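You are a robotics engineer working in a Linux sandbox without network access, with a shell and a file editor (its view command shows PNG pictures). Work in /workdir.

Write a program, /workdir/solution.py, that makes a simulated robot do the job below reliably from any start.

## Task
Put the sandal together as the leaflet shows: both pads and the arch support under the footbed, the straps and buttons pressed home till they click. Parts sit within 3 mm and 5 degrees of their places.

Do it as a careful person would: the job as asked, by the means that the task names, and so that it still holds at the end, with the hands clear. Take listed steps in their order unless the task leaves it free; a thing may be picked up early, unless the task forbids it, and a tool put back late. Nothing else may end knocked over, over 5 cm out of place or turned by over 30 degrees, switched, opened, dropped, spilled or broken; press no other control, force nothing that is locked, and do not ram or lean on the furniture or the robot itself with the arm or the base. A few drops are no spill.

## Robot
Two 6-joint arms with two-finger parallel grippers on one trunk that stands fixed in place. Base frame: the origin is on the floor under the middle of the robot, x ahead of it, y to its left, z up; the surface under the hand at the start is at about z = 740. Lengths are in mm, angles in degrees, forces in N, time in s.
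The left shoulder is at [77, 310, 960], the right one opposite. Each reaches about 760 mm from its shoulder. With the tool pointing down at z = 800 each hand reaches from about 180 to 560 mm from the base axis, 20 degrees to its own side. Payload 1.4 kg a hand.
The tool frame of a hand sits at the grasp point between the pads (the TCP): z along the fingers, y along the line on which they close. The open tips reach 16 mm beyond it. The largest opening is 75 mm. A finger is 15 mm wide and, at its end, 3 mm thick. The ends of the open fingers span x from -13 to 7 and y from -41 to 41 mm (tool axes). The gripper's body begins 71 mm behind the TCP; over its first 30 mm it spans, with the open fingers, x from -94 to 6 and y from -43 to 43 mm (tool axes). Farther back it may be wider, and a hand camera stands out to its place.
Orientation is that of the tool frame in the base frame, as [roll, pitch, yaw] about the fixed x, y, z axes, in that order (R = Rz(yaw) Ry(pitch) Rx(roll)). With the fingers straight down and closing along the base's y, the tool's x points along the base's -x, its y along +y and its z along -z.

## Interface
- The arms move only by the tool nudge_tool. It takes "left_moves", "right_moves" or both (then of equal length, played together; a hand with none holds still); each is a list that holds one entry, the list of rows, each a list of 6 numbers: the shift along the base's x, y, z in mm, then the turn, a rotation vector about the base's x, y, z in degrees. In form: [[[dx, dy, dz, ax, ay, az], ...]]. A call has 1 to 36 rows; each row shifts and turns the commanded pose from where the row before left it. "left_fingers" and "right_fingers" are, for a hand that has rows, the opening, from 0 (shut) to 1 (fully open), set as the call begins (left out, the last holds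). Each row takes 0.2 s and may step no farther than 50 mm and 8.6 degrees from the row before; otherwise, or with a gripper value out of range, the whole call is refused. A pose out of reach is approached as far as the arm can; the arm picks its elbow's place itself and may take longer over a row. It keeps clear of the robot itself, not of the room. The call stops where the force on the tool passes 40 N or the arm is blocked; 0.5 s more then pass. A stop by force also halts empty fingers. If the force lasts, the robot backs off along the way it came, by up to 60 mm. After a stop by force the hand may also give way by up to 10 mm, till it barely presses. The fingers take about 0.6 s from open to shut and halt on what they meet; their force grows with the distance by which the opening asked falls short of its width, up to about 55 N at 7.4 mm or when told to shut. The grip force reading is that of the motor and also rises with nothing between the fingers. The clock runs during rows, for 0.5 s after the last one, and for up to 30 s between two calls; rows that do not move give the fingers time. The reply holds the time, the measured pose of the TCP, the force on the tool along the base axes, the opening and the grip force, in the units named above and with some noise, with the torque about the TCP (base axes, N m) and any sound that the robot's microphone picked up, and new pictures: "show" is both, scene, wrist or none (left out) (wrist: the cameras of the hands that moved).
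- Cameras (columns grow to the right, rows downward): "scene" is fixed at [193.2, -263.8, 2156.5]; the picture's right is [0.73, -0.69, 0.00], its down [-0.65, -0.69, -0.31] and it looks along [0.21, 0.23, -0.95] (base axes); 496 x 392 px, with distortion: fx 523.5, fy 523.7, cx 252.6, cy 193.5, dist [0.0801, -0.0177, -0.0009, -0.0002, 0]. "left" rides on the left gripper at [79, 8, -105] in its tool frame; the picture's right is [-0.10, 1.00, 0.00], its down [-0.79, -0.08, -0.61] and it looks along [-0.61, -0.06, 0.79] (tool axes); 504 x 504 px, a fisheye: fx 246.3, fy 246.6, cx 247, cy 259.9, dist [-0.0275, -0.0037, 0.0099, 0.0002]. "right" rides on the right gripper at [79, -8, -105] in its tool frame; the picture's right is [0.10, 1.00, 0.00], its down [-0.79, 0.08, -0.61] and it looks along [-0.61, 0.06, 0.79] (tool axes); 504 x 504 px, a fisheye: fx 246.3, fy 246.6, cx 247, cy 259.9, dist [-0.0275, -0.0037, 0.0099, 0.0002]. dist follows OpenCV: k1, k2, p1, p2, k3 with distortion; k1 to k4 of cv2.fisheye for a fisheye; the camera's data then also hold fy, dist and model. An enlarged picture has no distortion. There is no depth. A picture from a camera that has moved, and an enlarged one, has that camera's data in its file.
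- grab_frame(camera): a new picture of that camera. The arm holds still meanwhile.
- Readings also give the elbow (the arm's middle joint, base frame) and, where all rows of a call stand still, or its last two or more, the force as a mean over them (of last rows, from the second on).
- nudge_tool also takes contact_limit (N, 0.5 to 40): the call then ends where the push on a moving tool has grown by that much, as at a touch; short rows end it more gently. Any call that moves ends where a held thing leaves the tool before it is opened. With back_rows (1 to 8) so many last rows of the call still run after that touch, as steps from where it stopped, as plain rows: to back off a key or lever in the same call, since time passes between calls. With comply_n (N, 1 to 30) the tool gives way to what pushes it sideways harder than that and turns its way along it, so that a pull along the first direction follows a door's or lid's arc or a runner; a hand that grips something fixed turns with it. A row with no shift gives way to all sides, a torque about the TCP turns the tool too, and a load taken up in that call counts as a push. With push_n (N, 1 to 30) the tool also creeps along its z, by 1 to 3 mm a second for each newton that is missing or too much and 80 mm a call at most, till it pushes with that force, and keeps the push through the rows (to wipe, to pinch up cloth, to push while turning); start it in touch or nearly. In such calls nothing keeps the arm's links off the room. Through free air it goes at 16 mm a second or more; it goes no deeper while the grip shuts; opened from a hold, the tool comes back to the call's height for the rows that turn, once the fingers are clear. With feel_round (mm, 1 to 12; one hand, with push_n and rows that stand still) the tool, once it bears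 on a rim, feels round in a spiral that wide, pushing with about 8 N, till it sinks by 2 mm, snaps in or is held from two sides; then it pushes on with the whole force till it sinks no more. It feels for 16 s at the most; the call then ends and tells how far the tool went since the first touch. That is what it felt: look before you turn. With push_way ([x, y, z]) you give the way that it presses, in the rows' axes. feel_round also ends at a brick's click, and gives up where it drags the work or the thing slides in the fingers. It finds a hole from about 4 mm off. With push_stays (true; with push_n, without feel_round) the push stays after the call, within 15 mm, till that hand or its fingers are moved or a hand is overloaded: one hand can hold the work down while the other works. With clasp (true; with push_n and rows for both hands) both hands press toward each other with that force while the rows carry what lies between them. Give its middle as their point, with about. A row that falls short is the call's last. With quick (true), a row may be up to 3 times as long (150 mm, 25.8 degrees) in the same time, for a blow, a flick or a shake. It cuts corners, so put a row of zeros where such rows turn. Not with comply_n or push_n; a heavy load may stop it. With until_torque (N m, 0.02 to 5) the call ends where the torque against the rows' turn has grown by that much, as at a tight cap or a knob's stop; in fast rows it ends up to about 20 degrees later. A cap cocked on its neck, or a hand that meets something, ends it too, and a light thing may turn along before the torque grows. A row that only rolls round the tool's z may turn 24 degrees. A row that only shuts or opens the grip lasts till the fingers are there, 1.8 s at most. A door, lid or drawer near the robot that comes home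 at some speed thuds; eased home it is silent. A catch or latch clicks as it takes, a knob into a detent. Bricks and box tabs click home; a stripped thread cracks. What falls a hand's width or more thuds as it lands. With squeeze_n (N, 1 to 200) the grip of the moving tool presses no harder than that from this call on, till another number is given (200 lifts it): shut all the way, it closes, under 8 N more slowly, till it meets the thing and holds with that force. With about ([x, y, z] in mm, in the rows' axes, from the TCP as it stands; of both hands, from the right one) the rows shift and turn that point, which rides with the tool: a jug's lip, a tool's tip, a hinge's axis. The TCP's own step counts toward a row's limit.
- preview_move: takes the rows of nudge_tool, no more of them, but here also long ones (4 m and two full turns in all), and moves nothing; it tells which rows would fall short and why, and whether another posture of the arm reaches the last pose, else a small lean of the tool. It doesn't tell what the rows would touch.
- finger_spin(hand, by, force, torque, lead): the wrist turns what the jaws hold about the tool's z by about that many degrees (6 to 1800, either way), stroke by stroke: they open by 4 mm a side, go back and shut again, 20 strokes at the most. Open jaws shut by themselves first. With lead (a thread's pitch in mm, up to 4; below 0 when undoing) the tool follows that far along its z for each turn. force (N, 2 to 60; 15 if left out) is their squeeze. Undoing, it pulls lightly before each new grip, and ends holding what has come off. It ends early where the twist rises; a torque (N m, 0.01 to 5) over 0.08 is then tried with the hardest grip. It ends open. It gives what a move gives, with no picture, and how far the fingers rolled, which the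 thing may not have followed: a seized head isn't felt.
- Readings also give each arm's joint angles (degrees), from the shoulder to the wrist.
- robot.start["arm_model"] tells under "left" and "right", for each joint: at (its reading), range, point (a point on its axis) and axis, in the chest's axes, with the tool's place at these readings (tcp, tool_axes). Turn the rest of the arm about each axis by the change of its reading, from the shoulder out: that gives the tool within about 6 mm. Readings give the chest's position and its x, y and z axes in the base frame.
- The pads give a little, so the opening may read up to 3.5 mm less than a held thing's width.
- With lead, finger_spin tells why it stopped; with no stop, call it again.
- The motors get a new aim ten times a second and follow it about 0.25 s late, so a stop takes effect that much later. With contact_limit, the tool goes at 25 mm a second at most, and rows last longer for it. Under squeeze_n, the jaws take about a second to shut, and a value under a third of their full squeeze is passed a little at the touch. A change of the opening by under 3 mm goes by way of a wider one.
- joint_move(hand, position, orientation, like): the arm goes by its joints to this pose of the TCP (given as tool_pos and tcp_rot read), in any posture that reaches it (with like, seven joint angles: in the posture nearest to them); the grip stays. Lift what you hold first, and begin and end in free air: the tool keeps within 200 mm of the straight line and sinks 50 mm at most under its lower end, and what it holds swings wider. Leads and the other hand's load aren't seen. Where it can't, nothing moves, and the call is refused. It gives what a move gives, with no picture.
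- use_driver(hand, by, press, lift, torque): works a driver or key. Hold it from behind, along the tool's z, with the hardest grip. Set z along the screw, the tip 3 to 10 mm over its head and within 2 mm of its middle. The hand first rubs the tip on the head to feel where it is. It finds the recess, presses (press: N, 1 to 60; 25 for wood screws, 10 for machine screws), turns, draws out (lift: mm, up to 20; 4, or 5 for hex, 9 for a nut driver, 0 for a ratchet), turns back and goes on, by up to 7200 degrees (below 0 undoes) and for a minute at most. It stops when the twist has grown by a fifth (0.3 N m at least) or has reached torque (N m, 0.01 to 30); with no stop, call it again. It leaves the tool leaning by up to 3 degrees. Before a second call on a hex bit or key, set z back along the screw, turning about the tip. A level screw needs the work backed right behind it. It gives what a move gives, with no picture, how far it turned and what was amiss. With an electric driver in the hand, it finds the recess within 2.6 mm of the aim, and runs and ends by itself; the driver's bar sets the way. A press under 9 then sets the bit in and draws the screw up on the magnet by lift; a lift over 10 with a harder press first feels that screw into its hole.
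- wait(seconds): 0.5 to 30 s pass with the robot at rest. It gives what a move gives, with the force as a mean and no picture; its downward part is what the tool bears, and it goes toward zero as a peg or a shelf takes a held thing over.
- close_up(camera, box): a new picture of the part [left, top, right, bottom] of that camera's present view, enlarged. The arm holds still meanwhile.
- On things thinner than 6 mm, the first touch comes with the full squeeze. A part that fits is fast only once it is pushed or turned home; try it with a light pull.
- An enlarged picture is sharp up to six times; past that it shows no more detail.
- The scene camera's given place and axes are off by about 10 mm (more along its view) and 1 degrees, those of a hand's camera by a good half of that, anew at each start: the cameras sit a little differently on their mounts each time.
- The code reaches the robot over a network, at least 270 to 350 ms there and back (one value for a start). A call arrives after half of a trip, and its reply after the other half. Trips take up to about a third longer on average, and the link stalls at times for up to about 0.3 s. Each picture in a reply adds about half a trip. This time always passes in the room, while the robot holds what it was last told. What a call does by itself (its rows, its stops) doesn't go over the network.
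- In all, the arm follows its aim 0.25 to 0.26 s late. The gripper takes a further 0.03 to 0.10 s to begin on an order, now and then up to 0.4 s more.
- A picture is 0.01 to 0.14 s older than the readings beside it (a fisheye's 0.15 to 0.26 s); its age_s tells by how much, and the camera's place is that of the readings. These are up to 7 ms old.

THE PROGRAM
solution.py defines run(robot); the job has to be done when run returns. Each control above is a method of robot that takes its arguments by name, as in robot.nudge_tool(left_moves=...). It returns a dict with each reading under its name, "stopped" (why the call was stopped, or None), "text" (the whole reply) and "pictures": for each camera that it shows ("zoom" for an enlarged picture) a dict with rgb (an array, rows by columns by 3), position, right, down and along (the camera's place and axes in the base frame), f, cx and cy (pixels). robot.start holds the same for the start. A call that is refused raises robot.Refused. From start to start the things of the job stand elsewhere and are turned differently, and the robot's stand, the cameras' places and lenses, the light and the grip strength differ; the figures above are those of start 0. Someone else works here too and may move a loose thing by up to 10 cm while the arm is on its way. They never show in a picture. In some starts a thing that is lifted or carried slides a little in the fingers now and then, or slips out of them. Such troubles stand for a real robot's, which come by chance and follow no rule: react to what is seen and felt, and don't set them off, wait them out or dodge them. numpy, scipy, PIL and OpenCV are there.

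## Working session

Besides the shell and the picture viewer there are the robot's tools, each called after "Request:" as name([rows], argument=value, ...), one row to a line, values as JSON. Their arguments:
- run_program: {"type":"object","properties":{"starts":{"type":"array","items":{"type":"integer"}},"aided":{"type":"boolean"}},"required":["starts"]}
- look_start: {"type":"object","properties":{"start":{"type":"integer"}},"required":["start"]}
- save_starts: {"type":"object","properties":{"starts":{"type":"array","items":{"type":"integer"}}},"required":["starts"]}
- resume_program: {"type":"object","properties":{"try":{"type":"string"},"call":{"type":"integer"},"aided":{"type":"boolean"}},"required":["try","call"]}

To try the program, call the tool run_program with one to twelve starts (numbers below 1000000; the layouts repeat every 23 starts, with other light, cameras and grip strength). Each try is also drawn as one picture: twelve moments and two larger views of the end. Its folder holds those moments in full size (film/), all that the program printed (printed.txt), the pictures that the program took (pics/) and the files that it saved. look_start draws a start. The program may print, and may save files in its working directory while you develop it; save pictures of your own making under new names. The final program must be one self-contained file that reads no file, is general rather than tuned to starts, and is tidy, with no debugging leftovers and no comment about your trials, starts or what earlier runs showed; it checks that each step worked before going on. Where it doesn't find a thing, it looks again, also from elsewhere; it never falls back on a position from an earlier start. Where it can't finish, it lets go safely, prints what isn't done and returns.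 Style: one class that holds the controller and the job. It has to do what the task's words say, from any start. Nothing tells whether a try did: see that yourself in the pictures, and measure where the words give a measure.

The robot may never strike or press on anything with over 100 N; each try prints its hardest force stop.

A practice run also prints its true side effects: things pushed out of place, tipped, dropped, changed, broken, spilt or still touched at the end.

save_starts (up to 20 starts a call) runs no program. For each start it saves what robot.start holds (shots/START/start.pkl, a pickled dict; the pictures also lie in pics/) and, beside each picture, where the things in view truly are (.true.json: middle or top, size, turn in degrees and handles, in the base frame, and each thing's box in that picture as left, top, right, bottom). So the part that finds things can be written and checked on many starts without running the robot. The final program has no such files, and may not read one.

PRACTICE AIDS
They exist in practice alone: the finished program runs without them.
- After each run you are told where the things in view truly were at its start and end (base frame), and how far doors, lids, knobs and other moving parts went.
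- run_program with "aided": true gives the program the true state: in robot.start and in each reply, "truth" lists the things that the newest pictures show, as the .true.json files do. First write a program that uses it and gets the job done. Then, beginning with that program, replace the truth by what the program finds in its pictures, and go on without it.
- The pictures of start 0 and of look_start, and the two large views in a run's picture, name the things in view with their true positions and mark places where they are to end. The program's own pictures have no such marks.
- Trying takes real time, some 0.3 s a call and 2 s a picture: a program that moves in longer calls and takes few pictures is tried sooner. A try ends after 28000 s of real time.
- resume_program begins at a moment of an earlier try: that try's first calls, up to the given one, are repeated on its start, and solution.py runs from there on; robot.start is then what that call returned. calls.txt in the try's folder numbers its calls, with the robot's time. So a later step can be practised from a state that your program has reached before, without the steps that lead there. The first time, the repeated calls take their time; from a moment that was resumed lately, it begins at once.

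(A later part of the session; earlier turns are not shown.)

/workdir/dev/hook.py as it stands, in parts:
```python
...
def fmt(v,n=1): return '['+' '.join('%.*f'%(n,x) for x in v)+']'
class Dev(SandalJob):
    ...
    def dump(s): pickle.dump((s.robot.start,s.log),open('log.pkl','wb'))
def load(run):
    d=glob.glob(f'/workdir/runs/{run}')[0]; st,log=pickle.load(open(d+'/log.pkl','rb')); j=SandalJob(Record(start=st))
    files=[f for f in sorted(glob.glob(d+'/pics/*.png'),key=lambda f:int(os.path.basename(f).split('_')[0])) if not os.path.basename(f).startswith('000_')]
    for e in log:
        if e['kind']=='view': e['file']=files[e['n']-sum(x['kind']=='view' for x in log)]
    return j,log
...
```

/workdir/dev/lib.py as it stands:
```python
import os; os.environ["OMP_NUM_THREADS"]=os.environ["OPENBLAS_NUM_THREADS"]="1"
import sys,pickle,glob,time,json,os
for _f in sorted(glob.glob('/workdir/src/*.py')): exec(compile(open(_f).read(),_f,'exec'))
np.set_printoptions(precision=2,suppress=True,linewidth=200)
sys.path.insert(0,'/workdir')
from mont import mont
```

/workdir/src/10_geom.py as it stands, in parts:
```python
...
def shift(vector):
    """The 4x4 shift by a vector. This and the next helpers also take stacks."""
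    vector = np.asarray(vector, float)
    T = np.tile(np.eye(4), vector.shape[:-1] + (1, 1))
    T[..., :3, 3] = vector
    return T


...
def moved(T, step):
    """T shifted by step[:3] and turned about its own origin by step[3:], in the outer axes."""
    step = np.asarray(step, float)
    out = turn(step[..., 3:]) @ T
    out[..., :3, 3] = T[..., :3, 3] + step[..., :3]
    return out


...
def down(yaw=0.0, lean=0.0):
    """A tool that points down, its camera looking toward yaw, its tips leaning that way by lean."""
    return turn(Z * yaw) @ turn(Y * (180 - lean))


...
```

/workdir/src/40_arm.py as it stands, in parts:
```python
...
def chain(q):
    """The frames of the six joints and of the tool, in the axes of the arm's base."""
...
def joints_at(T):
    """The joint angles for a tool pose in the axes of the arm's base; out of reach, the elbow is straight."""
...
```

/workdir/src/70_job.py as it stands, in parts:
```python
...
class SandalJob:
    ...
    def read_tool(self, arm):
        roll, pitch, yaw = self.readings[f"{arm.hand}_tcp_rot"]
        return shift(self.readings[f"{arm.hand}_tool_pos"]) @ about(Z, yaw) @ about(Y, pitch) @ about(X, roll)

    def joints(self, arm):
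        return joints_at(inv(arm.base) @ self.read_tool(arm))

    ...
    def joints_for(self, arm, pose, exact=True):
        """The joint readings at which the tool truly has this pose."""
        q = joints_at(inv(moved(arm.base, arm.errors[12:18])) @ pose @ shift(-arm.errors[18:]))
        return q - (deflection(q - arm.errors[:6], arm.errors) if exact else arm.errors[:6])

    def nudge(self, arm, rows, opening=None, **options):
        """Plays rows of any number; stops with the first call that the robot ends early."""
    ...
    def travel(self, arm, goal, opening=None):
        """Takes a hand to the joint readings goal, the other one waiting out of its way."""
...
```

Request:
run_program(starts=[141,151], aided=true)

```text
start 141: the program ran to its end; ended at 765 s after 392 calls; force stops 0; side effects: none; picture: runs/015_start141/film.png
truly, at the start (base frame, mm): sandal outsole middle [468.0, -36.0, 749.0], turned -175.0 degrees; heel pad middle [273.0, 120.0, 747.0], turned -140.0 degrees; ball pad middle [611.0, 107.0, 747.0], turned -146.0 degrees; arch support middle [375.0, 74.0, 756.0], turned -24.0 degrees; footbed middle [368.0, 449.0, 749.0], turned -50.0 degrees; instep strap middle [423.0, -382.0, 792.0], turned 76.0 degrees; middle strap middle [446.0, -203.0, 776.0], turned -95.0 degrees; toe strap middle [577.0, -379.0, 771.0], turned -123.0 degrees; strap button middle [315.0, -305.0, 755.0], turned 99.0 degrees; strap button middle [438.0, -455.0, 755.0], turned 124.0 degrees; footbed board middle [438.0, 208.0, 744.0], turned -90.0 degrees; strap board middle [436.0, -410.0, 750.0], turned -88.0 degrees
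truly, at the end (base frame, mm): sandal outsole middle [466.0, -36.0, 749.0], turned -174.0 degrees; footbed middle [466.0, -36.0, 761.0], turned -174.0 degrees; instep strap middle [494.0, -24.0, 786.0], turned -173.0 degrees; middle strap middle [508.0, -27.0, 767.0], turned 6.0 degrees; toe strap middle [383.0, -47.0, 776.0], turned 6.0 degrees; strap button middle [423.0, -41.0, 776.0], turned 42.0 degrees; strap button middle [472.0, -29.0, 776.0], turned -22.0 degrees; footbed board middle [438.0, 208.0, 744.0], turned -90.0 degrees; strap board middle [436.0, -410.0, 750.0], turned -88.0 degrees
st grip [-0.1 -0.0 0.0 -0.0 0.1 0.0] share=0.80
#303 inst aim [2.0 1.6 0.4 -0.1 -0.4 0.1] share=0.55
#307 inst ready [-1.4 -1.8 10.8 -0.2 0.3 -0.0] F[1 0 2]
     #308 stopped in row 2 (right hand): the force on the tool changed by as much as was asked; the commanded pose now lies on the row's line, as far along as the tool got []
#308 inst touch [-2.0 -0.6 10.4 -0.2 0.3 0.1] F[-3 -2 -1]
#309 inst pushed [-3.0 -0.1 -7.0 0.1 0.3 -0.1] F[0 -1 25]
#311 inst grip [-0.4 -0.1 -0.3 -0.4 2.0 0.0] share=0.74
#311 inst aim [1.5 1.8 -1.8 -0.3 -0.8 1.0] share=0.14
#311 inst seated [-2.8 -2.6 -4.6 -1.7 0.9 -0.9] F[0 -1 25]
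#317 bmid locate d[0.1 0.6 3.7 -2.4 -3.5 34.2] tilt 1 share=0.95
#317 bmid plan  hand=1 k=7 cost=1.12
#320 bmid pregrasp d[-0.4 0.3 4.2 -0.1 -1.2 -0.9] tilt 2 share=0.90
#329 bmid closed w 18.5 share=0.90
#331 bmid grip [-0.9 0.1 0.3 0.2 -0.2 0.3] share=0.99
#331 bmid place  place=0 goals=1 cost=0.00
#338 bmid grip [0.2 0.0 -0.4 -0.0 0.4 0.1] share=0.91
#338 bmid aim [-2.3 4.4 -0.4 -0.5 -0.5 -0.5] share=0.61
#342 bmid grip [0.0 -0.0 0.1 0.0 -0.4 0.0] share=0.91
#342 bmid aim [-2.0 2.8 -0.9 -0.2 -0.4 -0.6] share=0.61
#346 bmid ready [-2.7 0.2 7.8 -0.1 0.4 0.2] F[3 2 -2]
     #347 stopped in row 4 (right hand): the force on the tool changed by as much as was asked; the commanded pose now lies on the row's line, as far along as the tool got []
#347 bmid touch [-1.4 -1.1 3.7 -0.2 0.5 -0.1] F[-7 -3 -0]
#348 bmid pushed [-3.8 -1.2 -45.2 0.1 0.9 -0.0] F[-1 -2 17]
#350 bmid grip [-0.3 -0.0 0.2 0.1 1.0 0.0] share=0.84
#350 bmid aim [-2.0 2.6 -3.0 -0.3 -0.2 -0.6] share=0.59
#350 bmid seated [-3.8 -1.0 -43.2 1.2 1.1 -0.1] F[-1 -2 17]
#356 bins locate d[1.9 1.3 5.5 2.9 1.7 2.0] tilt 0 share=0.91
#356 bins plan  hand=1 k=6 cost=2.19
#359 bins pregrasp d[0.7 -0.2 5.7 0.3 0.2 0.2] tilt 1 share=0.90
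#368 bins closed w 18.7 share=0.90
#370 bins grip [0.4 0.1 -0.6 0.1 -2.2 0.6] share=0.97
#370 bins place  place=0 goals=1 cost=0.28
#374 bins grip [0.1 -0.0 -0.2 0.1 0.1 0.1] share=0.93
#374 bins aim [0.7 -1.6 1.4 0.5 -0.4 1.0] share=0.49
#380 bins grip [0.4 0.0 -0.3 0.2 -1.0 0.1] share=0.78
#380 bins aim [0.8 -0.8 1.1 0.8 0.8 1.0] share=0.43
#384 bins ready [-1.4 1.1 9.5 0.3 -0.1 0.1] F[11 5 -1]
#385 bins touch [2.6 0.3 -0.2 0.7 -0.6 -0.1] F[1 0 7]
#386 bins pushed [0.6 -0.8 -47.2 1.0 0.2 -0.4] F[-1 -2 15]
#388 bins grip [-0.7 0.0 0.7 0.0 1.6 -0.0] share=0.93
#388 bins aim [-0.3 -1.6 -2.5 1.0 0.5 1.3] share=0.37
#388 bins seated [1.7 -0.1 -44.2 2.3 1.2 -0.6] F[-1 -2 15]

start 151: the program ran to its end; ended at 729 s after 399 calls; force stops 1, the hardest at 40 N; side effects: none; picture: runs/015_start151/film.png
truly, at the start (base frame, mm): sandal outsole middle [432.0, -29.0, 749.0], turned 19.0 degrees; heel pad middle [376.0, 407.0, 756.0], turned -59.0 degrees; ball pad middle [252.0, 162.0, 756.0], turned 72.0 degrees; arch support middle [284.0, 356.0, 756.0], turned -60.0 degrees; footbed middle [480.0, 207.0, 758.0], turned -151.0 degrees; instep strap middle [562.0, -254.0, 787.0], turned -93.0 degrees; middle strap middle [401.0, -293.0, 785.0], turned -26.0 degrees; toe strap middle [457.0, -478.0, 766.0], turned 101.0 degrees; strap button middle [524.0, -197.0, 755.0], turned -95.0 degrees; strap button middle [362.0, -428.0, 755.0], turned 148.0 degrees; footbed board middle [363.0, 292.0, 744.0], turned -87.0 degrees; strap board middle [398.0, -325.0, 750.0], turned -86.0 degrees
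truly, at the end (base frame, mm): sandal outsole middle [434.0, -33.0, 749.0], turned 17.0 degrees; footbed middle [434.0, -33.0, 761.0], turned 17.0 degrees; instep strap middle [433.0, -41.0, 792.0], turned 17.0 degrees; middle strap middle [465.0, -20.0, 777.0], turned -159.0 degrees; toe strap middle [545.0, 9.0, 759.0], turned 18.0 degrees; strap button middle [433.0, -41.0, 836.0], turned -45.0 degrees; strap button middle [473.0, -22.0, 776.0], turned 125.0 degrees; footbed board middle [363.0, 292.0, 744.0], turned -87.0 degrees; strap board middle [398.0, -325.0, 750.0], turned -86.0 degrees
 in row 6 (right hand): the force on the tool changed by as much as was asked; the commanded pose now lies on the row's line, as far along as the tool got []
#316 inst touch [-4.6 -2.2 9.2 -0.2 0.9 -0.0] F[-2 -1 0]
#317 inst pushed [-7.5 1.3 3.9 1.1 1.1 -0.7] F[-1 -3 26]
#319 inst grip [-0.1 -0.2 -0.8 -0.6 2.6 0.1] share=0.87
#319 inst aim [2.9 -4.1 -1.8 0.2 1.1 0.6] share=0.36
#319 inst seated [-5.9 -0.6 7.4 -1.3 1.0 -0.4] F[-1 -3 26]
#325 bmid locate d[1.5 2.0 4.2 4.2 0.6 -5.0] tilt 3 share=0.92
#325 bmid plan  hand=1 k=7 cost=0.70
#328 bmid pregrasp d[-1.6 1.1 4.4 -1.8 -0.6 -1.5] tilt 1 share=0.91
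#336 bmid closed w 18.7 share=0.91
#338 bmid grip [0.9 0.0 -0.3 -0.5 -3.9 1.0] share=0.99
#338 bmid place  place=0 goals=1 cost=0.01
#344 bmid grip [0.3 -0.0 -0.3 -0.2 -0.5 -0.0] share=0.85
#344 bmid aim [0.6 4.4 2.9 -0.7 0.9 -0.6] share=0.31
#350 bmid grip [0.0 -0.0 0.0 -0.0 -0.2 -0.1] share=0.83
#350 bmid aim [1.1 3.0 1.7 -1.2 0.6 -0.8] share=0.38
#354 bmid ready [-1.3 -0.9 8.9 -0.1 0.3 -0.0] F[-2 -0 -1]
     #355 stopped in row 2 (right hand): the force on the tool changed by as much as was asked; the commanded pose now lies on the row's line, as far along as the tool got []
#355 bmid touch [-0.9 -0.1 8.4 -0.1 0.2 -0.0] F[-8 -4 -1]
#356 bmid pushed [-1.4 1.1 -44.8 0.6 0.4 -0.2] F[4 -0 9]
#358 bmid grip [0.4 0.0 0.1 0.3 -1.7 0.2] share=0.87
#358 bmid aim [0.5 5.8 1.6 -1.4 0.2 -0.5] share=0.33
#358 bmid seated [-0.8 -1.9 -44.8 -0.9 0.5 -0.6] F[4 -0 9]
#364 bins locate d[0.5 0.9 4.7 3.9 -3.4 -4.4] tilt 3 share=0.91
#364 bins plan  hand=1 k=7 cost=0.00
#366 bins pregrasp d[-1.1 -3.3 3.2 0.5 -1.1 -1.9] tilt 3 share=0.90
#375 bins closed w 18.7 share=0.90
#377 bins grip [-1.2 0.2 -2.1 0.5 2.4 -0.5] share=0.99
#377 bins place  place=0 goals=1 cost=0.00
#381 bins grip [0.2 0.1 0.1 -0.1 -0.0 0.1] share=0.93
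#381 bins aim [-0.0 -4.7 0.9 0.5 0.2 -0.1] share=0.38
#387 bins grip [-0.1 -0.0 0.1 0.1 0.3 0.1] share=0.92
#387 bins aim [-0.6 -3.5 2.2 1.2 0.2 0.1] share=0.38
#391 bins ready [1.4 2.3 11.7 0.4 -0.3 0.2] F[7 7 -2]
     #392 stopped in row 8 (right hand): the force on the tool changed by as much as was asked; the commanded pose now lies on the row's line, as far along as the tool got []
#392 bins touch [-0.3 -0.7 0.5 -0.1 -0.4 0.3] F[7 5 3]
#393 bins pushed [-0.4 -2.4 -4.4 -0.9 -0.7 0.2] F[-4 -0 25]
#395 bins grip [0.5 0.0 -0.7 0.2 -1.3 -0.2] share=0.95
#395 bins aim [-1.1 -2.8 1.5 1.1 0.1 -1.2] share=0.19
#395 bins seated [0.3 -3.3 -3.0 0.4 0.0 1.7] F[-4 -0 25]
```

```bash
cd /workdir; head -c 9500 runs/015_start141/printed.txt | cut -c1-110
```

```text
#40 outs survey 
#40 outs work [426 -36 740] cost=16.44 stay=23.80
#45 heel locate d[2.6 1.2 0.3 1.7 5.5 39.0] tilt 0 share=0.99
#45 heel plan  hand=1 k=8 cost=1.95
#49 heel pregrasp d[3.0 -0.1 -0.2 -0.4 -0.6 -0.8] tilt 1 share=0.89
#56 heel closed w 32.6 share=0.89
#58 heel grip [-1.0 0.2 -1.0 0.3 0.4 -0.8] share=1.00
#58 heel place  place=0 goals=1 cost=1.54
#62 heel grip [0.2 -0.0 -0.4 -0.1 0.5 -0.1] share=0.93
#62 heel aim [3.6 0.1 0.2 -0.2 -0.3 -0.1] share=0.89
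#68 heel grip [0.1 -0.0 -0.1 -0.1 0.0 -0.1] share=0.85
#68 heel aim [3.2 -0.1 0.1 -0.5 0.0 0.1] share=0.88
#72 heel ready [2.2 1.7 12.2 0.3 -0.4 0.1] F[-12 -8 1]
     #73 stopped in row 8 (right hand): the force on the tool changed by as much as was asked; the commanded p
#73 heel touch [-0.1 0.2 3.4 0.1 -0.1 -0.0] F[-11 -6 1]
#75 heel grip [-3.0 0.1 -0.1 -0.2 6.5 0.3] share=0.79
#75 heel aim [3.7 -0.2 0.1 -0.6 -0.2 -0.1] share=0.81
#75 heel seated [-0.5 0.7 4.3 -3.2 5.6 -0.1] F[-11 -6 1]
#81 arch locate d[4.4 1.7 -2.4 -1.4 0.7 0.2] tilt 2 share=0.73
#81 arch plan  hand=1 k=7 cost=0.56
#84 arch pregrasp d[-0.0 -0.8 -0.2 1.0 -0.5 -0.1] tilt 1 share=0.75
#93 arch closed w 20.7 share=0.75
#95 arch grip [0.7 0.2 -1.2 -1.5 -0.8 -0.8] share=0.63
#95 arch place  place=0 goals=1 cost=0.56
#99 arch grip [-0.0 -0.1 0.2 0.4 -0.0 0.2] share=0.68
#99 arch aim [-1.3 1.9 0.1 0.1 -0.4 0.2] share=0.68
#105 arch grip [0.1 -0.0 -0.1 -0.0 -0.0 -0.1] share=0.71
#105 arch aim [-0.9 0.5 0.0 -0.0 0.0 -0.0] share=0.66
#109 arch ready [-0.2 -2.8 10.3 -0.2 0.2 -0.2] F[-3 -2 -1]
     #110 stopped in row 4 (right hand): the force on the tool changed by as much as was asked; the commanded 
#110 arch touch [-1.7 -0.8 7.2 -0.1 0.2 -0.0] F[-10 -7 2]
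#112 arch grip [0.4 -0.1 -1.0 -0.3 0.6 0.2] share=0.70
#112 arch aim [-0.9 1.6 -0.1 -0.2 -0.1 0.1] share=0.84
#112 arch seated [-2.6 -1.9 8.2 0.3 1.0 -0.3] F[-10 -7 2]
#119 ball locate d[1.0 -0.8 -0.9 15.5 -14.5 79.6] tilt 0 share=0.99
#119 ball plan  hand=0 k=9 cost=2.25
#125 ball pregrasp d[0.1 0.3 4.7 -0.1 -0.2 0.7] tilt 0 share=0.97
     #130 stopped in row 2 (left hand): the force on the tool changed by as much as was asked; the commanded p
#131 ball closed w 0.2 share=0.97
#137 ball locate d[0.2 -1.2 4.2 -0.1 -0.5 -82.4] tilt 0 share=0.99
#137 ball plan  hand=0 k=9 cost=2.25
#140 ball pregrasp d[-1.1 -0.6 4.5 -0.0 -0.2 0.6] tilt 0 share=0.98
     #145 stopped in row 2 (left hand): the force on the tool changed by as much as was asked; the commanded p
#146 ball closed w 40.2 share=0.98
#148 ball grip [0.1 0.1 1.3 -0.5 0.3 -0.3] share=1.00
#148 ball place  place=0 goals=1 cost=2.25
#153 ball grip [0.1 0.1 -0.3 -0.0 0.2 -0.2] share=0.88
#153 ball aim [2.1 -1.0 3.1 -0.0 0.1 0.1] share=0.62
#159 ball grip [0.1 0.0 -0.0 -0.1 -0.2 -0.2] share=0.98
#159 ball aim [1.4 -1.2 2.0 0.1 0.3 -0.0] share=0.58
#163 ball ready [1.4 -0.7 10.6 -0.1 -0.4 -0.1] F[-8 6 0]
     #164 stopped in row 6 (left hand): the force on the tool changed by as much as was asked; the commanded p
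#164 ball touch [0.1 0.0 6.0 0.0 0.1 0.3] F[-3 3 1]
#166 ball grip [0.0 -0.1 0.2 -0.1 -0.0 -0.1] share=1.00
#166 ball aim [1.2 -1.9 1.6 0.0 0.4 -0.2] share=0.57
#166 ball seated [0.2 0.6 6.2 0.1 0.0 0.6] F[-3 3 1]
#172 foot locate d[2.2 0.0 1.4 -0.0 0.4 0.2] tilt 1 share=0.96
#172 foot plan  hand=0 k=19 cost=1.63
#174 foot pregrasp d[1.4 -2.6 -1.0 0.0 -0.4 -0.4] tilt 1 share=1.00
#177 foot closed w 53.7 share=1.00
#179 foot grip [0.7 -0.0 -0.3 0.5 0.2 0.1] share=1.00
#179 foot place  place=0 goals=1 cost=1.27
#185 foot grip [0.1 0.1 -0.2 -0.0 -0.1 -0.0] share=0.98
#185 foot aim [0.0 0.0 0.0 0.0 0.0 0.0] share=0.00
#191 foot grip [0.0 -0.0 -0.1 0.0 -0.0 0.0] share=0.95
#191 foot aim [-1.4 0.7 2.6 -0.3 0.0 0.2] share=0.81
#195 foot ready [-2.1 0.4 10.1 0.4 0.4 -0.2] F[0 -0 1]
     #196 stopped in row 3 (left hand): the force on the tool changed by as much as was asked; the commanded p
#196 foot touch [-1.0 1.8 5.3 0.4 0.3 -0.0] F[9 -9 -2]
#198 foot grip [0.0 0.0 -0.1 -0.0 -0.1 0.0] share=0.95
#198 foot aim [-1.8 0.8 2.5 -0.3 -0.0 0.1] share=0.86
#198 foot seated [-0.6 1.7 5.4 0.4 0.3 0.1] F[9 -9 -2]
#205 toe  locate d[1.8 0.5 3.7 0.2 -0.4 0.0] tilt 5 share=0.93
#205 toe  plan  hand=1 k=8 cost=1.27
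#207 toe  pregrasp d[-0.4 1.0 3.8 -0.1 0.3 0.2] tilt 5 share=0.91
     #212 stopped in row 1 (right hand): the force on the tool changed by as much as was asked; the commanded 
#213 toe  closed w 20.9 share=0.91
#215 toe  grip [-0.9 -0.2 -1.4 -1.0 -0.0 0.6] share=0.93
#215 toe  place  place=0 goals=1 cost=1.27
#220 toe  grip [0.0 -0.1 0.2 0.0 0.0 -0.0] share=0.88
#220 toe  aim [1.1 0.3 -0.6 -0.0 -0.1 0.1] share=0.79
#226 toe  grip [0.0 -0.0 -0.1 -0.0 -0.0 0.0] share=0.89
#226 toe  aim [1.4 0.1 -1.0 -0.2 -0.0 -0.2] share=0.80
#230 toe  ready [-2.4 0.5 12.8 -0.2 0.3 0.3] F[2 1 -2]
     #231 stopped in row 4 (right hand): the force on the tool changed by as much as was asked; the commanded 
#231 toe  touch [-2.1 -2.0 9.3 -0.3 0.5 -0.2] F[-7 -3 0]
#232 toe  pushed [-1.5 -1.0 -3.6 0.2 0.2 -0.2] F[-3 -4 24]
#234 toe  grip [0.5 0.1 -0.2 0.2 0.1 -0.2] share=0.82
#234 toe  aim [0.6 -1.3 -3.7 -0.6 0.2 -0.1] share=0.78
#234 toe  seated [-0.4 -0.4 -0.9 0.5 -0.3 -0.1] F[-3 -4 24]
#240 midd locate d[2.0 0.2 1.2 0.2 -0.6 0.2] tilt 1 share=0.93
#240 midd plan  hand=1 k=5 cost=0.00
#245 midd pregrasp d[-0.3 -0.8 3.1 0.1 0.4 -0.2] tilt 0 share=0.97
#249 midd closed w 21.1 share=0.97
#251 midd grip [-0.5 0.2 0.2 0.1 -0.0 0.0] share=0.76
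#251 midd place  place=0 goals=1 cost=0.00
#258 midd grip [0.2 -0.1 -0.2 0.0 -0.1 -0.1] share=0.86
#258 midd aim [0.5 1.9 0.2 0.1 0.0 0.0] share=0.81
#264 midd grip [-0.0 -0.0 -0.0 0.0 0.0 -0.0] share=0.86
#264 midd aim [-0.2 2.3 -0.7 0.1 0.2 0.1] share=0.84
#268 midd ready [0.4 1.4 14.4 0.1 0.2 0.0] F[-9 -7 0]
     #269 stopped in row 5 (right hand): the force on the tool changed by as much as was asked; the commanded 
#269 midd touch [-4.3 -2.2 9.7 -0.6 0.7 0.1] F[2 2 1]
#270 midd pushed [-3.9 -5.8 4.8 -1.5 0.1 0.0] F[-2 0 26]
#272 midd grip [0.1 -0.1 0.0 -0.6 -1.0 0.0] share=0.83
#272 midd aim [-0.0 -0.7 -5.0 -0.1 0.5 -0.3] share=0.80
#272 midd seated [-4.7 -1.8 9.1 -0.3 0.5 0.4] F[-2 0 26]
#278 inst locate d[2.0 0.8 2.4 0.0 -0.1 0.1] tilt 0 share=0.89
#278 inst plan  hand=1 k=7 cost=0.56
#280 inst pregrasp d[-0.8 -1.1 2.0 0.1 0.3 -0.3] tilt 0 share=0.94
#289 inst closed w 20.9 share=0.94
#291 inst grip [-1.7 0.2 -1.2 0.0 -0.2 -0.3] share=0.90
#291 inst place  place=0 goals=1 cost=0.56
#297 inst grip [-0.2 -0.1 0.1 0.0 0.4 0.0] share=0.85
#297 inst aim [2.2 0.6 -0.8 -0.1 -0.4 0.1] share=0.49
#303 inst grip [-0.1 -0.0 0.0 -0.0 0.1 0.0] share=0.80
#303 inst aim [2.0 1.6 0.4 -0.1 -0.4 0.1] share=0.55
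#307 inst ready [-1.4 -1.8 10.8 -0.2 0.3 -0.0] F[1 0 2]
     #308 stopped in row 2 (right hand): the force on the tool changed by as much as was asked; the commanded 
#308 inst touch [-2.0 -0.6 10.4 -0.2 0.3 0.1] F[-3 -2 -1]
#309 inst pushed [-3.0 -0.1 -7.0 0.1 0.3 -0.1] F[0 -1 25]
#311 inst grip [-0.4 -0.1 -0.3 -0.4 2.0 0.0] share=0.74
#311 inst aim [1.5 1.8 -1.8 -0.3 -0.8 1.0] share=0.14
#311 inst seated [-2.8 -2.6 -4.6 -1.7 0.9 -0.9] F[0 -1 25]
#317 bmid locate d[0.1 0.6 3.7 -2.4 -3.5 34.2] tilt 1 share=0.95
#317 bmid plan  hand=1 k=7 cost=1.12
#320 bmid pregrasp d[-0.4 0.3 4.2 -0.1 -1.2 -0.9] tilt 2 share=0.90
#329 bmid closed w 18.5 share=0.90
#331 bmid grip [-0.9 0.1 0.3 0.2 -0.2 0.3] share=0.99
#331 bmid place  place=0 goals=1 cost=0.00
#338 bmid grip [0.2 0.0 -0.4 -0.0 0.4 0.1] share=0.91
#338 bmid aim [-2.3 4.4 -0.4 -0.5 -0.5 -0.5] share=0.61
#342 bmid grip [0.0 -0.0 0.1 0.0 -0.4 0.0] share=0.91
#342 bmid aim [-2.0 2.8 -0.9 -0.2 -0.4 -0.6] share=0.61
#346 bmid ready [-2.7 0.2 7.8 -0.1 0.4 0.2] F[3 2 -2]
     #347 stopped in row 4 (right hand): the force on the tool changed by as much as was asked; the commanded 
#347 bmid touch [-1.4 -1.1 3.7 -0.2 0.5 -0.1] F[-7 -3 -0]
#348 bmid pushed [-3.8 -1.2 -45.2 0.1 0.9 -0.0] F[-1 -2 17]
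#350 bmid grip [-0.3 -0.0 0.2 0.1 1.0 0.0] share=0.84
#350 bmid aim [-2.0 2.6 -3.0 -0.3 -0.2 -0.6] share=0.59
#350 bmid seated [-3.8 -1.0 -43.2 1.2 1.1 -0.1] F[-1 -2 17]
#356 bins locate d[1.9 1.3 5.5 2.9 1.7 2.0] tilt 0 share=0.91
#356 bins plan  hand=1 k=6 cost=2.19
#359 bins pregrasp d[0.7 -0.2 5.7 0.3 0.2 0.2] tilt 1 share=0.90
#368 bins closed w 18.7 share=0.90
#370 bins grip [0.4 0.1 -0.6 0.1 -2.2 0.6] share=0.97
#370 bins place  place=0 goals=1 cost=0.28
#374 bins grip [0.1 -0.0 -0.2 0.1 0.1 0.1] share=0.93
#374 bins aim [0.7 -1.6 1.4 0.5 -0.4 1.0] share=0.49
#380 bins grip [0.4 0.0 -0.3 0.2 -1.0 0.1] share=0.78
#380 bins aim [0.8 -0.8 1.1 0.8 0.8 1.0] share=0.43
#384 bins ready [-1.4 1.1 9.5 0.3 -0.1 0.1] F[11 5 -1]
#385 bins touch [2.6 0.3 -0.2 0.7 -0.6 -0.1] F[1 0 7]
#386 bins pushed [0.6 -0.8 -47.2 1.0 0.2 -0.4] F[-1 -2 15]
#388 bins grip [-0.7 0.0 0.7 0.0
```

View /workdir/runs/015_start141/film.png

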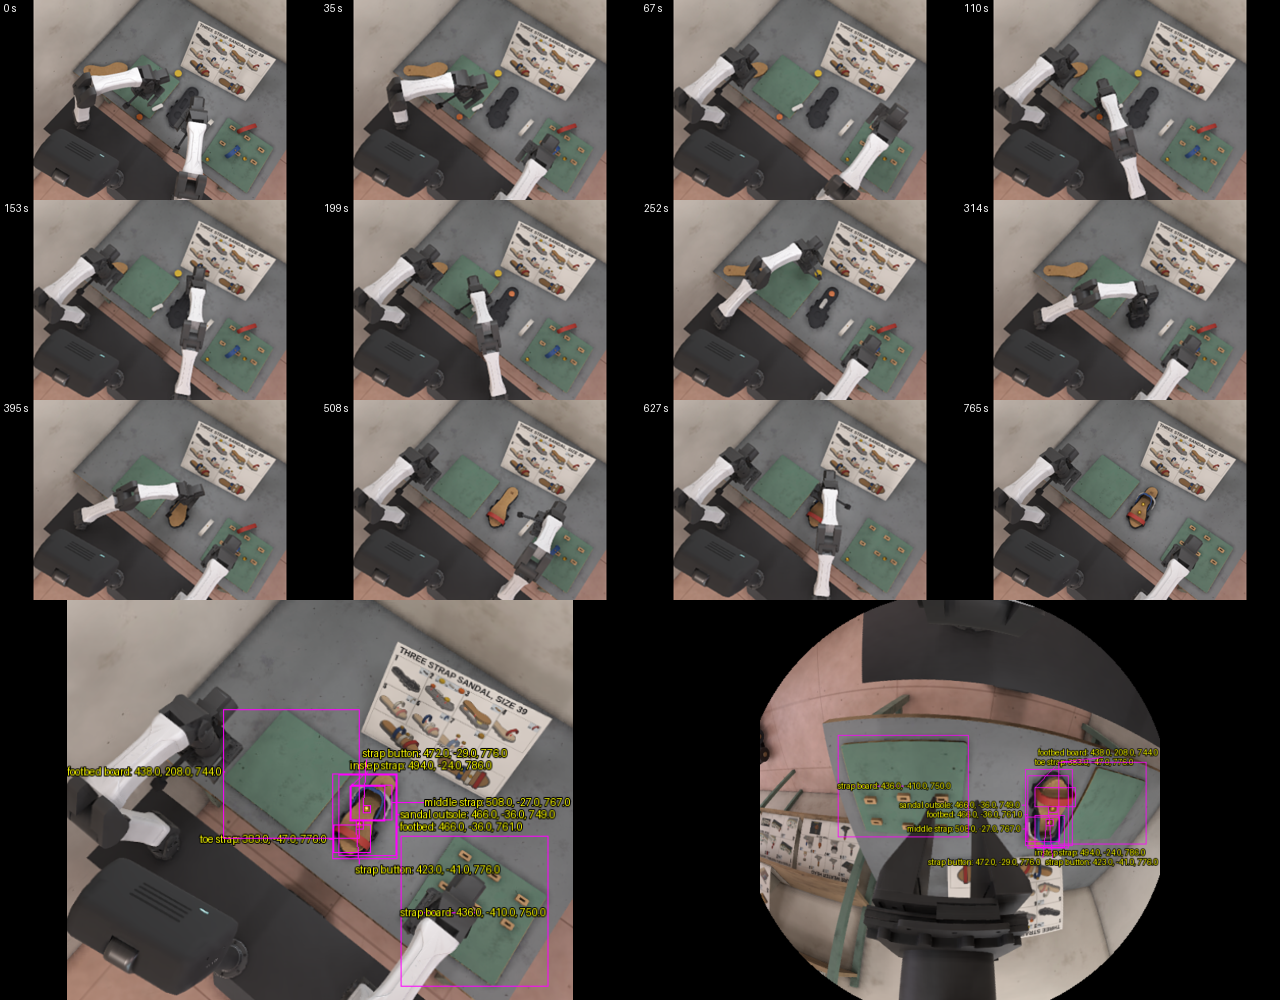

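```bash
cd /workdir; cat > dev/t_fr.py <<'E'
exec(open('/workdir/dev/hook.py').read())
def cmds(run):
    j,log=load(run); out=[]; C={a.hand:j.read_tool(a) for a in j.arms}
    for e in log:
        if e['kind']!='call' or e['name']!='nudge_tool': continue
        a=j.arms['right_moves' in e['args']]; j.readings=e['reply']; q0=joints_at(inv(a.base)@C[a.hand])
        for r in e['args'][a.hand+'_moves'][0]: C[a.hand]=moved(C[a.hand],r)
        q1=joints_at(inv(a.base)@C[a.hand]); out.append(Record(call=e['call'],hand=a.hand,c0=q0,c1=q1,q=j.joints(a),e=e,arm=a))
    return j,out
if __name__=='__main__':
  j,out=cmds(sys.argv[1]); prev={}
  for o in out:
    if int(sys.argv[2])<=o.call<=int(sys.argv[3]): print(o.call,o.hand[0],len(o.e['args'][o.hand+'_moves'][0]),'dc',fmt(o.c1-o.c0,2),'dq',fmt(o.q-prev[o.hand],2),'c-q',fmt(o.c1-o.q,2),fmt(o.e['reply'][o.hand+'_force'],0),'STOP' if o.e['reply']['stopped'] else '')
    prev[o.hand]=o.q
E
python dev/t_fr.py 015_start141 44 73; python - <<'E'
exec(open('/workdir/dev/hook.py').read())
j,log=load('015_start141')
for e in log:
    if e['kind']=='call' and e['call'] in(232,): print(e['reply']['text']); print([k for k in e['reply']])
E
```

```text
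44 l 21 dc [-47.85 45.11 -10.02 -14.32 3.72 82.24] dq [-47.83 44.76 -9.73 -13.58 3.07 82.27] c-q [-0.13 0.25 -0.26 -0.16 0.19 0.50] [-2 3 1] 
46 l 20 dc [46.77 -45.33 10.06 12.38 -2.78 -84.27] dq [46.53 -44.91 9.66 11.89 -2.25 -83.27] c-q [0.11 -0.17 0.14 0.34 -0.35 -0.50] [4 0 2] 
47 r 25 dc [59.52 67.02 -44.85 -15.52 -22.77 -101.11] dq [59.46 66.77 -45.18 -14.65 -22.27 -101.24] c-q [-0.05 0.06 0.41 -0.60 -0.61 -0.58] [-1 0 2] 
48 r 1 dc [-0.44 0.52 -0.39 -0.24 -0.87 -0.33] dq [-0.40 0.53 -0.40 -0.14 -0.71 -0.55] c-q [-0.10 0.05 0.42 -0.70 -0.77 -0.35] [-7 -8 1] 
50 r 1 dc [1.13 0.85 2.09 -3.15 1.19 2.70] dq [0.89 0.70 2.48 -3.43 0.04 1.45] c-q [0.15 0.19 0.03 -0.43 0.38 0.90] [-5 -8 1] 
51 r 1 dc [0.00 0.15 -1.51 1.15 0.42 0.43] dq [0.06 0.22 -1.14 0.23 0.38 0.61] c-q [0.08 0.12 -0.33 0.49 0.42 0.72] [-3 -5 -1] 
52 r 2 dc [0.93 1.15 2.80 -4.42 -0.04 0.83] dq [0.97 0.93 2.37 -3.26 0.09 1.24] c-q [0.05 0.35 0.10 -0.67 0.29 0.31] [1 -1 3] 
53 r 1 dc [-0.34 0.23 -0.69 -0.34 -0.72 -1.20] dq [-0.27 0.28 -0.50 -0.58 -0.02 -0.30] c-q [-0.02 0.30 -0.09 -0.43 -0.42 -0.59] [-4 -6 2] 
54 r 1 dc [0.41 -0.60 0.91 1.10 -0.11 -0.11] dq [0.44 -0.06 0.56 0.45 -0.06 -0.25] c-q [-0.04 -0.24 0.27 0.23 -0.47 -0.46] [4 6 -1] 
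55 r 1 dc [-0.51 0.01 -0.75 -1.04 -0.06 0.94] dq [-0.46 0.03 -0.72 -0.18 -0.04 0.11] c-q [-0.09 -0.26 0.24 -0.64 -0.49 0.37] [1 1 -1] 
56 r 3 dc [0.00 0.00 0.00 0.00 0.00 0.00] dq [0.05 -0.10 0.20 -0.16 -0.01 0.16] c-q [-0.14 -0.16 0.04 -0.48 -0.48 0.21] [6 8 0] 
57 r 4 dc [-0.08 -2.97 -3.23 6.51 -0.00 -0.89] dq [-0.19 -2.54 -3.46 5.64 -0.06 -0.21] c-q [-0.03 -0.58 0.27 0.39 -0.43 -0.47] [0 2 -3] 
59 r 21 dc [-30.79 8.10 -13.79 -19.82 20.49 93.79] dq [-30.85 7.23 -13.77 -18.65 19.75 92.81] c-q [0.03 0.29 0.26 -0.78 0.31 0.51] [0 0 3] 
60 r 1 dc [-0.01 2.20 -1.21 -0.79 0.34 0.85] dq [-0.02 2.62 -1.64 -0.31 0.13 0.60] c-q [0.04 -0.14 0.69 -1.27 0.52 0.76] [-12 -6 1] 
63 r 1 dc [-0.01 0.79 1.76 -3.12 0.60 0.27] dq [0.04 0.61 1.71 -2.79 0.58 0.33] c-q [-0.01 0.04 0.74 -1.60 0.54 0.69] [-1 0 2] 
64 r 1 dc [-0.05 0.11 -0.94 -0.41 0.01 -0.86] dq [-0.06 0.63 -1.83 -0.63 0.19 0.03] c-q [-0.00 -0.48 1.64 -1.39 0.36 -0.19] [-12 -6 1] 
65 r 1 dc [0.01 -1.03 1.89 1.14 -0.89 -0.08] dq [0.03 -0.64 2.30 -0.24 -0.17 -0.12] c-q [-0.02 -0.87 1.22 -0.01 -0.35 -0.15] [12 7 -2] 
66 r 1 dc [-0.02 0.68 -1.40 1.30 0.01 0.04] dq [-0.08 0.18 -1.45 1.28 -0.09 0.02] c-q [0.03 -0.37 1.27 0.01 -0.25 -0.13] [-10 -6 2] 
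69 r 1 dc [0.28 0.66 -0.44 -0.92 0.81 -0.10] dq [0.23 0.34 0.20 0.06 0.08 0.00] c-q [0.08 -0.05 0.64 -0.96 0.48 -0.23] [0 1 2] 
70 r 1 dc [-0.37 0.32 -1.17 -0.16 0.11 -0.06] dq [-0.17 0.51 -1.46 0.01 0.27 -0.03] c-q [-0.12 -0.25 0.92 -1.13 0.32 -0.26] [-7 -5 2] 
71 r 1 dc [0.04 -0.73 1.35 -0.13 -0.88 -0.02] dq [-0.07 -0.27 1.36 -0.56 -0.24 0.00] c-q [-0.01 -0.71 0.91 -0.70 -0.33 -0.28] [12 7 -2] 
72 r 1 dc [0.24 0.63 -1.06 1.23 0.79 -0.03] dq [0.14 0.23 -1.23 0.50 0.02 -0.03] c-q [0.09 -0.31 1.08 0.03 0.44 -0.29] [-12 -8 1] 
73 r 9 dc [-0.01 1.00 2.24 -3.06 0.05 0.02] dq [0.01 0.08 1.81 -1.60 0.07 0.09] c-q [0.08 0.61 1.51 -1.42 0.42 -0.35] [-11 -6 1] STOP
time: 494.7
left_tool_pos: [245.9, 298.6, 1012.5]
left_tcp_rot: [-179.9, 4.4, -178.1]
left_force: [-0.1, -0.1, -0.4]
left_mean force: [0.0, -0.13, 0.01]
left_torque: [0.02, 0.02, -0.02]
left_gripper_width: 64.2
left_grasp_force: 0.1
left_joint angles: [0.0, -12.7, 0.0, 107.8, 80.5, 90.1, 1.9]
left_elbow: [22.4, 301.5, 1218.8]
right_tool_pos: [385.1, -55.7, 813.0]
right_tcp_rot: [179.9, 22.8, -84.5]
right_force: [-3.3, -3.6, 24.5]
right_mean force: [-2.65, -2.63, 19.54]
right_torque: [-0.08, -0.16, 0.14]
right_gripper_width: 20.9
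right_grasp_force: 49.6
right_joint angles: [34.0, 32.6, 0.0, 101.3, 34.9, 70.0, -59.6]
right_elbow: [197.1, -211.1, 1184.0]
right joints allow a turn about the tool's z of: [180.0, -50.0]
chest position: [-0.3, -0.0, 959.9]
chest axes: [[1.0, 0.0, 0.0004], [0.0, 1.0, 0.0], [-0.0004, 0.0, 1.0]]
heard: snap
['stopped', 'text', 'time', 'left_tool_pos', 'left_tcp_rot', 'left_force', 'left_mean force', 'left_torque', 'left_gripper_width', 'left_grasp_force', 'left_joint angles', 'left_elbow', 'right_tool_pos', 'right_tcp_rot', 'right_force', 'right_mean force', 'right_torque', 'right_gripper_width', 'right_grasp_force', 'right_joint angles', 'right_elbow', "right joints allow a turn about the tool's z of", 'chest position', 'chest axes', 'heard', 'truth']
```

```bash
cd /workdir; cat > dev/t_fr2.py <<'E'
exec(open('/workdir/dev/t_fr.py').read().split("if __name__")[0])
def tau(o):
    r=o.e['reply']; F=np.array(r[o.hand+'_force']); M=np.array(r[o.hand+'_torque']); fr=chain(o.q); ax=np.einsum('kij,kj->ki',fr[:6,:3,:3],AXES)
    return -(ax*(M+np.cross((fr[6,:3,3]-fr[:6,:3,3])/1000,F))).sum(1)
if __name__=='__main__':
  j,out=cmds(sys.argv[1]); prev={}
  for o in out:
    if int(sys.argv[2])<=o.call<=int(sys.argv[3]): print(o.call,'t%.1f'%o.e['reply']['time'],'q',fmt(o.q[1:4],0),'dq',fmt(o.q-prev[o.hand],2),'c-q',fmt(o.c1-o.q,2),'tau',fmt(tau(o),2),'cart',fmt(gap(chain(o.c1)[6],chain(o.q)[6])[:3]))
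    prev[o.hand]=o.q
E
python dev/t_fr2.py 015_start141 47 73;python dev/t_fr2.py 015_start141 2 20
```

```text
47 t132.6 q [56 49 81] dq [59.46 66.77 -45.18 -14.65 -22.27 -101.24] c-q [-0.05 0.06 0.41 -0.60 -0.61 -0.58] tau [-0.37 0.85 0.30 -0.20 0.13 -0.10] cart [-0.9 1.3 -2.0]
48 t133.7 q [57 48 81] dq [-0.40 0.53 -0.40 -0.14 -0.71 -0.55] c-q [-0.10 0.05 0.42 -0.70 -0.77 -0.35] tau [-0.75 -1.27 -3.06 -2.67 0.09 -0.54] cart [-0.8 1.6 -1.8]
50 t135.7 q [57 51 77] dq [0.89 0.70 2.48 -3.43 0.04 1.45] c-q [0.15 0.19 0.03 -0.43 0.38 0.90] tau [-0.21 -1.17 -2.75 -2.31 0.05 -0.37] cart [0.2 0.2 -1.9]
51 t136.8 q [58 50 77] dq [0.06 0.22 -1.14 0.23 0.38 0.61] c-q [0.08 0.12 -0.33 0.49 0.42 0.72] tau [-0.20 -1.36 -1.99 -1.33 -0.01 -0.15] cart [-0.1 -1.4 0.3]
52 t138.6 q [59 52 74] dq [0.97 0.93 2.37 -3.26 0.09 1.24] c-q [0.05 0.35 0.10 -0.67 0.29 0.31] tau [0.37 1.24 0.50 -0.17 -0.05 0.03] cart [0.8 0.5 -3.4]
53 t139.7 q [59 51 74] dq [-0.27 0.28 -0.50 -0.58 -0.02 -0.30] c-q [-0.02 0.30 -0.09 -0.43 -0.42 -0.59] tau [-0.37 -0.73 -2.06 -1.82 0.07 -0.40] cart [-0.1 2.1 -1.9]
54 t141.0 q [59 52 74] dq [0.44 -0.06 0.56 0.45 -0.06 -0.25] c-q [-0.04 -0.24 0.27 0.23 -0.47 -0.46] tau [0.67 0.80 2.09 1.78 -0.23 0.22] cart [-1.6 -0.6 1.1]
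55 t142.3 q [59 51 74] dq [-0.46 0.03 -0.72 -0.18 -0.04 0.11] c-q [-0.09 -0.26 0.24 -0.64 -0.49 0.37] tau [0.29 -0.34 0.22 0.40 -0.22 0.08] cart [0.4 2.0 1.2]
56 t144.0 q [59 51 74] dq [0.05 -0.10 0.20 -0.16 -0.01 0.16] c-q [-0.14 -0.16 0.04 -0.48 -0.48 0.21] tau [0.81 2.11 3.49 2.50 -0.23 0.48] cart [0.9 2.0 1.2]
57 t145.8 q [56 48 79] dq [-0.19 -2.54 -3.46 5.64 -0.06 -0.21] c-q [-0.03 -0.58 0.27 0.39 -0.43 -0.47] tau [-0.34 -0.97 0.03 0.62 0.02 0.03] cart [-1.5 -0.4 3.8]
59 t152.3 q [63 34 61] dq [-30.85 7.23 -13.77 -18.65 19.75 92.81] c-q [0.03 0.29 0.26 -0.78 0.31 0.51] tau [-0.07 1.65 0.92 0.12 0.08 0.04] cart [1.2 0.4 -3.4]
60 t153.4 q [66 33 60] dq [-0.02 2.62 -1.64 -0.31 0.13 0.60] c-q [0.04 -0.14 0.69 -1.27 0.52 0.76] tau [-0.33 -2.09 -3.76 -3.41 0.17 0.01] cart [2.3 0.6 -1.2]
63 t156.0 q [67 34 58] dq [0.04 0.61 1.71 -2.79 0.58 0.33] c-q [-0.01 0.04 0.74 -1.60 0.54 0.69] tau [-0.41 0.98 0.43 -0.07 0.16 0.05] cart [3.0 0.3 -2.8]
64 t157.1 q [67 32 57] dq [-0.06 0.63 -1.83 -0.63 0.19 0.03] c-q [-0.00 -0.48 1.64 -1.39 0.36 -0.19] tau [-0.08 -1.76 -3.53 -3.29 0.06 -0.11] cart [-0.1 -1.4 -2.8]
65 t158.2 q [67 35 57] dq [0.03 -0.64 2.30 -0.24 -0.17 -0.12] c-q [-0.02 -0.87 1.22 -0.01 -0.35 -0.15] tau [-0.05 1.61 3.48 3.21 -0.03 0.03] cart [-3.3 -1.0 1.8]
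66 t159.3 q [67 33 58] dq [-0.08 0.18 -1.45 1.28 -0.09 0.02] c-q [0.03 -0.37 1.27 0.01 -0.25 -0.13] tau [0.07 -0.96 -2.63 -2.59 -0.05 -0.11] cart [-5.0 -1.6 -3.0]
69 t161.8 q [67 33 58] dq [0.23 0.34 0.20 0.06 0.08 0.00] c-q [0.08 -0.05 0.64 -0.96 0.48 -0.23] tau [-0.52 1.18 0.74 0.19 0.19 -0.06] cart [1.3 -0.2 -2.0]
70 t163.0 q [68 32 58] dq [-0.17 0.51 -1.46 0.01 0.27 -0.03] c-q [-0.12 -0.25 0.92 -1.13 0.32 -0.26] tau [0.67 -0.83 -2.11 -2.13 -0.11 -0.08] cart [1.9 -1.6 -1.5]
71 t164.1 q [67 33 58] dq [-0.07 -0.27 1.36 -0.56 -0.24 0.00] c-q [-0.01 -0.71 0.91 -0.70 -0.33 -0.28] tau [-0.01 1.43 3.34 3.18 -0.04 0.00] cart [0.3 0.9 2.6]
72 t165.3 q [68 32 58] dq [0.14 0.23 -1.23 0.50 0.02 -0.03] c-q [0.09 -0.31 1.08 0.03 0.44 -0.29] tau [0.41 -2.14 -3.76 -3.32 -0.06 -0.06] cart [-3.7 -2.6 -2.7]
73 t167.7 q [68 34 56] dq [0.01 0.08 1.81 -1.60 0.07 0.09] c-q [0.08 0.61 1.51 -1.42 0.42 -0.35] tau [-0.08 -1.77 -3.21 -2.81 0.06 -0.07] cart [-3.0 -2.5 -12.3]Traceback (most recent call last):
  File "/workdir/dev/t_fr2.py", line 8, in <module>
    if int(sys.argv[2])<=o.call<=int(sys.argv[3]): print(o.call,'t%.1f'%o.e['reply']['time'],'q',fmt(o.q[1:4],0),'dq',fmt(o.q-prev[o.hand],2),'c-q',fmt(o.c1-o.q,2),'tau',fmt(tau(o),2),'cart',fmt(gap(chain(o.c1)[6],chain(o.q)[6])[:3]))
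                                                                                                                              ~~~~^^^^^^^^
KeyError: 'left'
```

```bash
cd /workdir; cp solution.py dev/sol_main.py; cat > solution.py <<'E'
exec(open('/workdir/dev/hook.py').read())
def run(robot):
    j=Dev(robot); a=j.arms[1]; j.arms[0].parked=True
    try:
        T=shift((520,-120,860))@down(25,15); q=j.joints_for(a,T); j.travel(a,q)
        cq=[j.joints(a)]
        def go(dq,n=1,z=0):
            P=chain(np.linspace(cq[0],cq[0]+dq,n+1))[:,6]; cq[0]=cq[0]+dq; j.nudge(a,np.vstack([gap(P[1:],P[:-1]),np.zeros((z,6))]))
        E=np.eye(6)
        for k in (2,3,1):
            go(3*E[k],3); j.nudge(a,np.zeros((5,6)))
            for i in range(5): go(-.35*E[k])
            j.nudge(a,np.zeros((5,6))); go(1.75*E[k]); j.nudge(a,np.zeros((5,6))); go(-1.75*E[k]); go(1.75*E[k],6); go(-3*E[k],6)
        for k in (0,4,5):
            go(3*E[k],3)
            for i in range(5): go(-.3*E[k])
            go(-1.5*E[k],3)
        v=np.array([0,.6,-1.4,.8,0,0])
        for i in range(2): go(v); j.nudge(a,np.zeros((5,6))); go(-v); j.nudge(a,np.zeros((5,6)))
    finally: j.dump()
E
```

```text
(no output)
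```

Request:
run_program(starts=[141], aided=true)

```text
start 141: the program ran to its end; ended at 100 s after 69 calls; force stops 0; side effects: none; picture: runs/016_start141/film.png
truly, at the start (base frame, mm): sandal outsole middle [468.0, -36.0, 749.0], turned -175.0 degrees; heel pad middle [273.0, 120.0, 747.0], turned -140.0 degrees; ball pad middle [611.0, 107.0, 747.0], turned -146.0 degrees; arch support middle [375.0, 74.0, 756.0], turned -24.0 degrees; footbed middle [368.0, 449.0, 749.0], turned -50.0 degrees; instep strap middle [423.0, -382.0, 792.0], turned 76.0 degrees; middle strap middle [446.0, -203.0, 776.0], turned -95.0 degrees; toe strap middle [577.0, -379.0, 771.0], turned -123.0 degrees; strap button middle [315.0, -305.0, 755.0], turned 99.0 degrees; strap button middle [438.0, -455.0, 755.0], turned 124.0 degrees; footbed board middle [438.0, 208.0, 744.0], turned -90.0 degrees; strap board middle [436.0, -410.0, 750.0], turned -88.0 degrees
truly, at the end (base frame, mm): sandal outsole middle [468.0, -36.0, 749.0], turned -175.0 degrees; heel pad middle [273.0, 120.0, 747.0], turned -140.0 degrees; ball pad middle [611.0, 107.0, 747.0], turned -146.0 degrees; arch support middle [375.0, 74.0, 756.0], turned -24.0 degrees; footbed middle [368.0, 449.0, 749.0], turned -50.0 degrees; instep strap middle [423.0, -382.0, 792.0], turned 76.0 degrees; middle strap middle [446.0, -203.0, 776.0], turned -95.0 degrees; toe strap middle [577.0, -379.0, 771.0], turned -123.0 degrees; strap button middle [315.0, -305.0, 755.0], turned 99.0 degrees; strap button middle [438.0, -455.0, 755.0], turned 124.0 degrees; sandal leaflet middle [780.0, -70.0, 873.0], turned -83.0 degrees; footbed board middle [438.0, 208.0, 744.0],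 turned -90.0 degrees; strap board middle [436.0, -410.0, 750.0], turned -88.0 degrees
```

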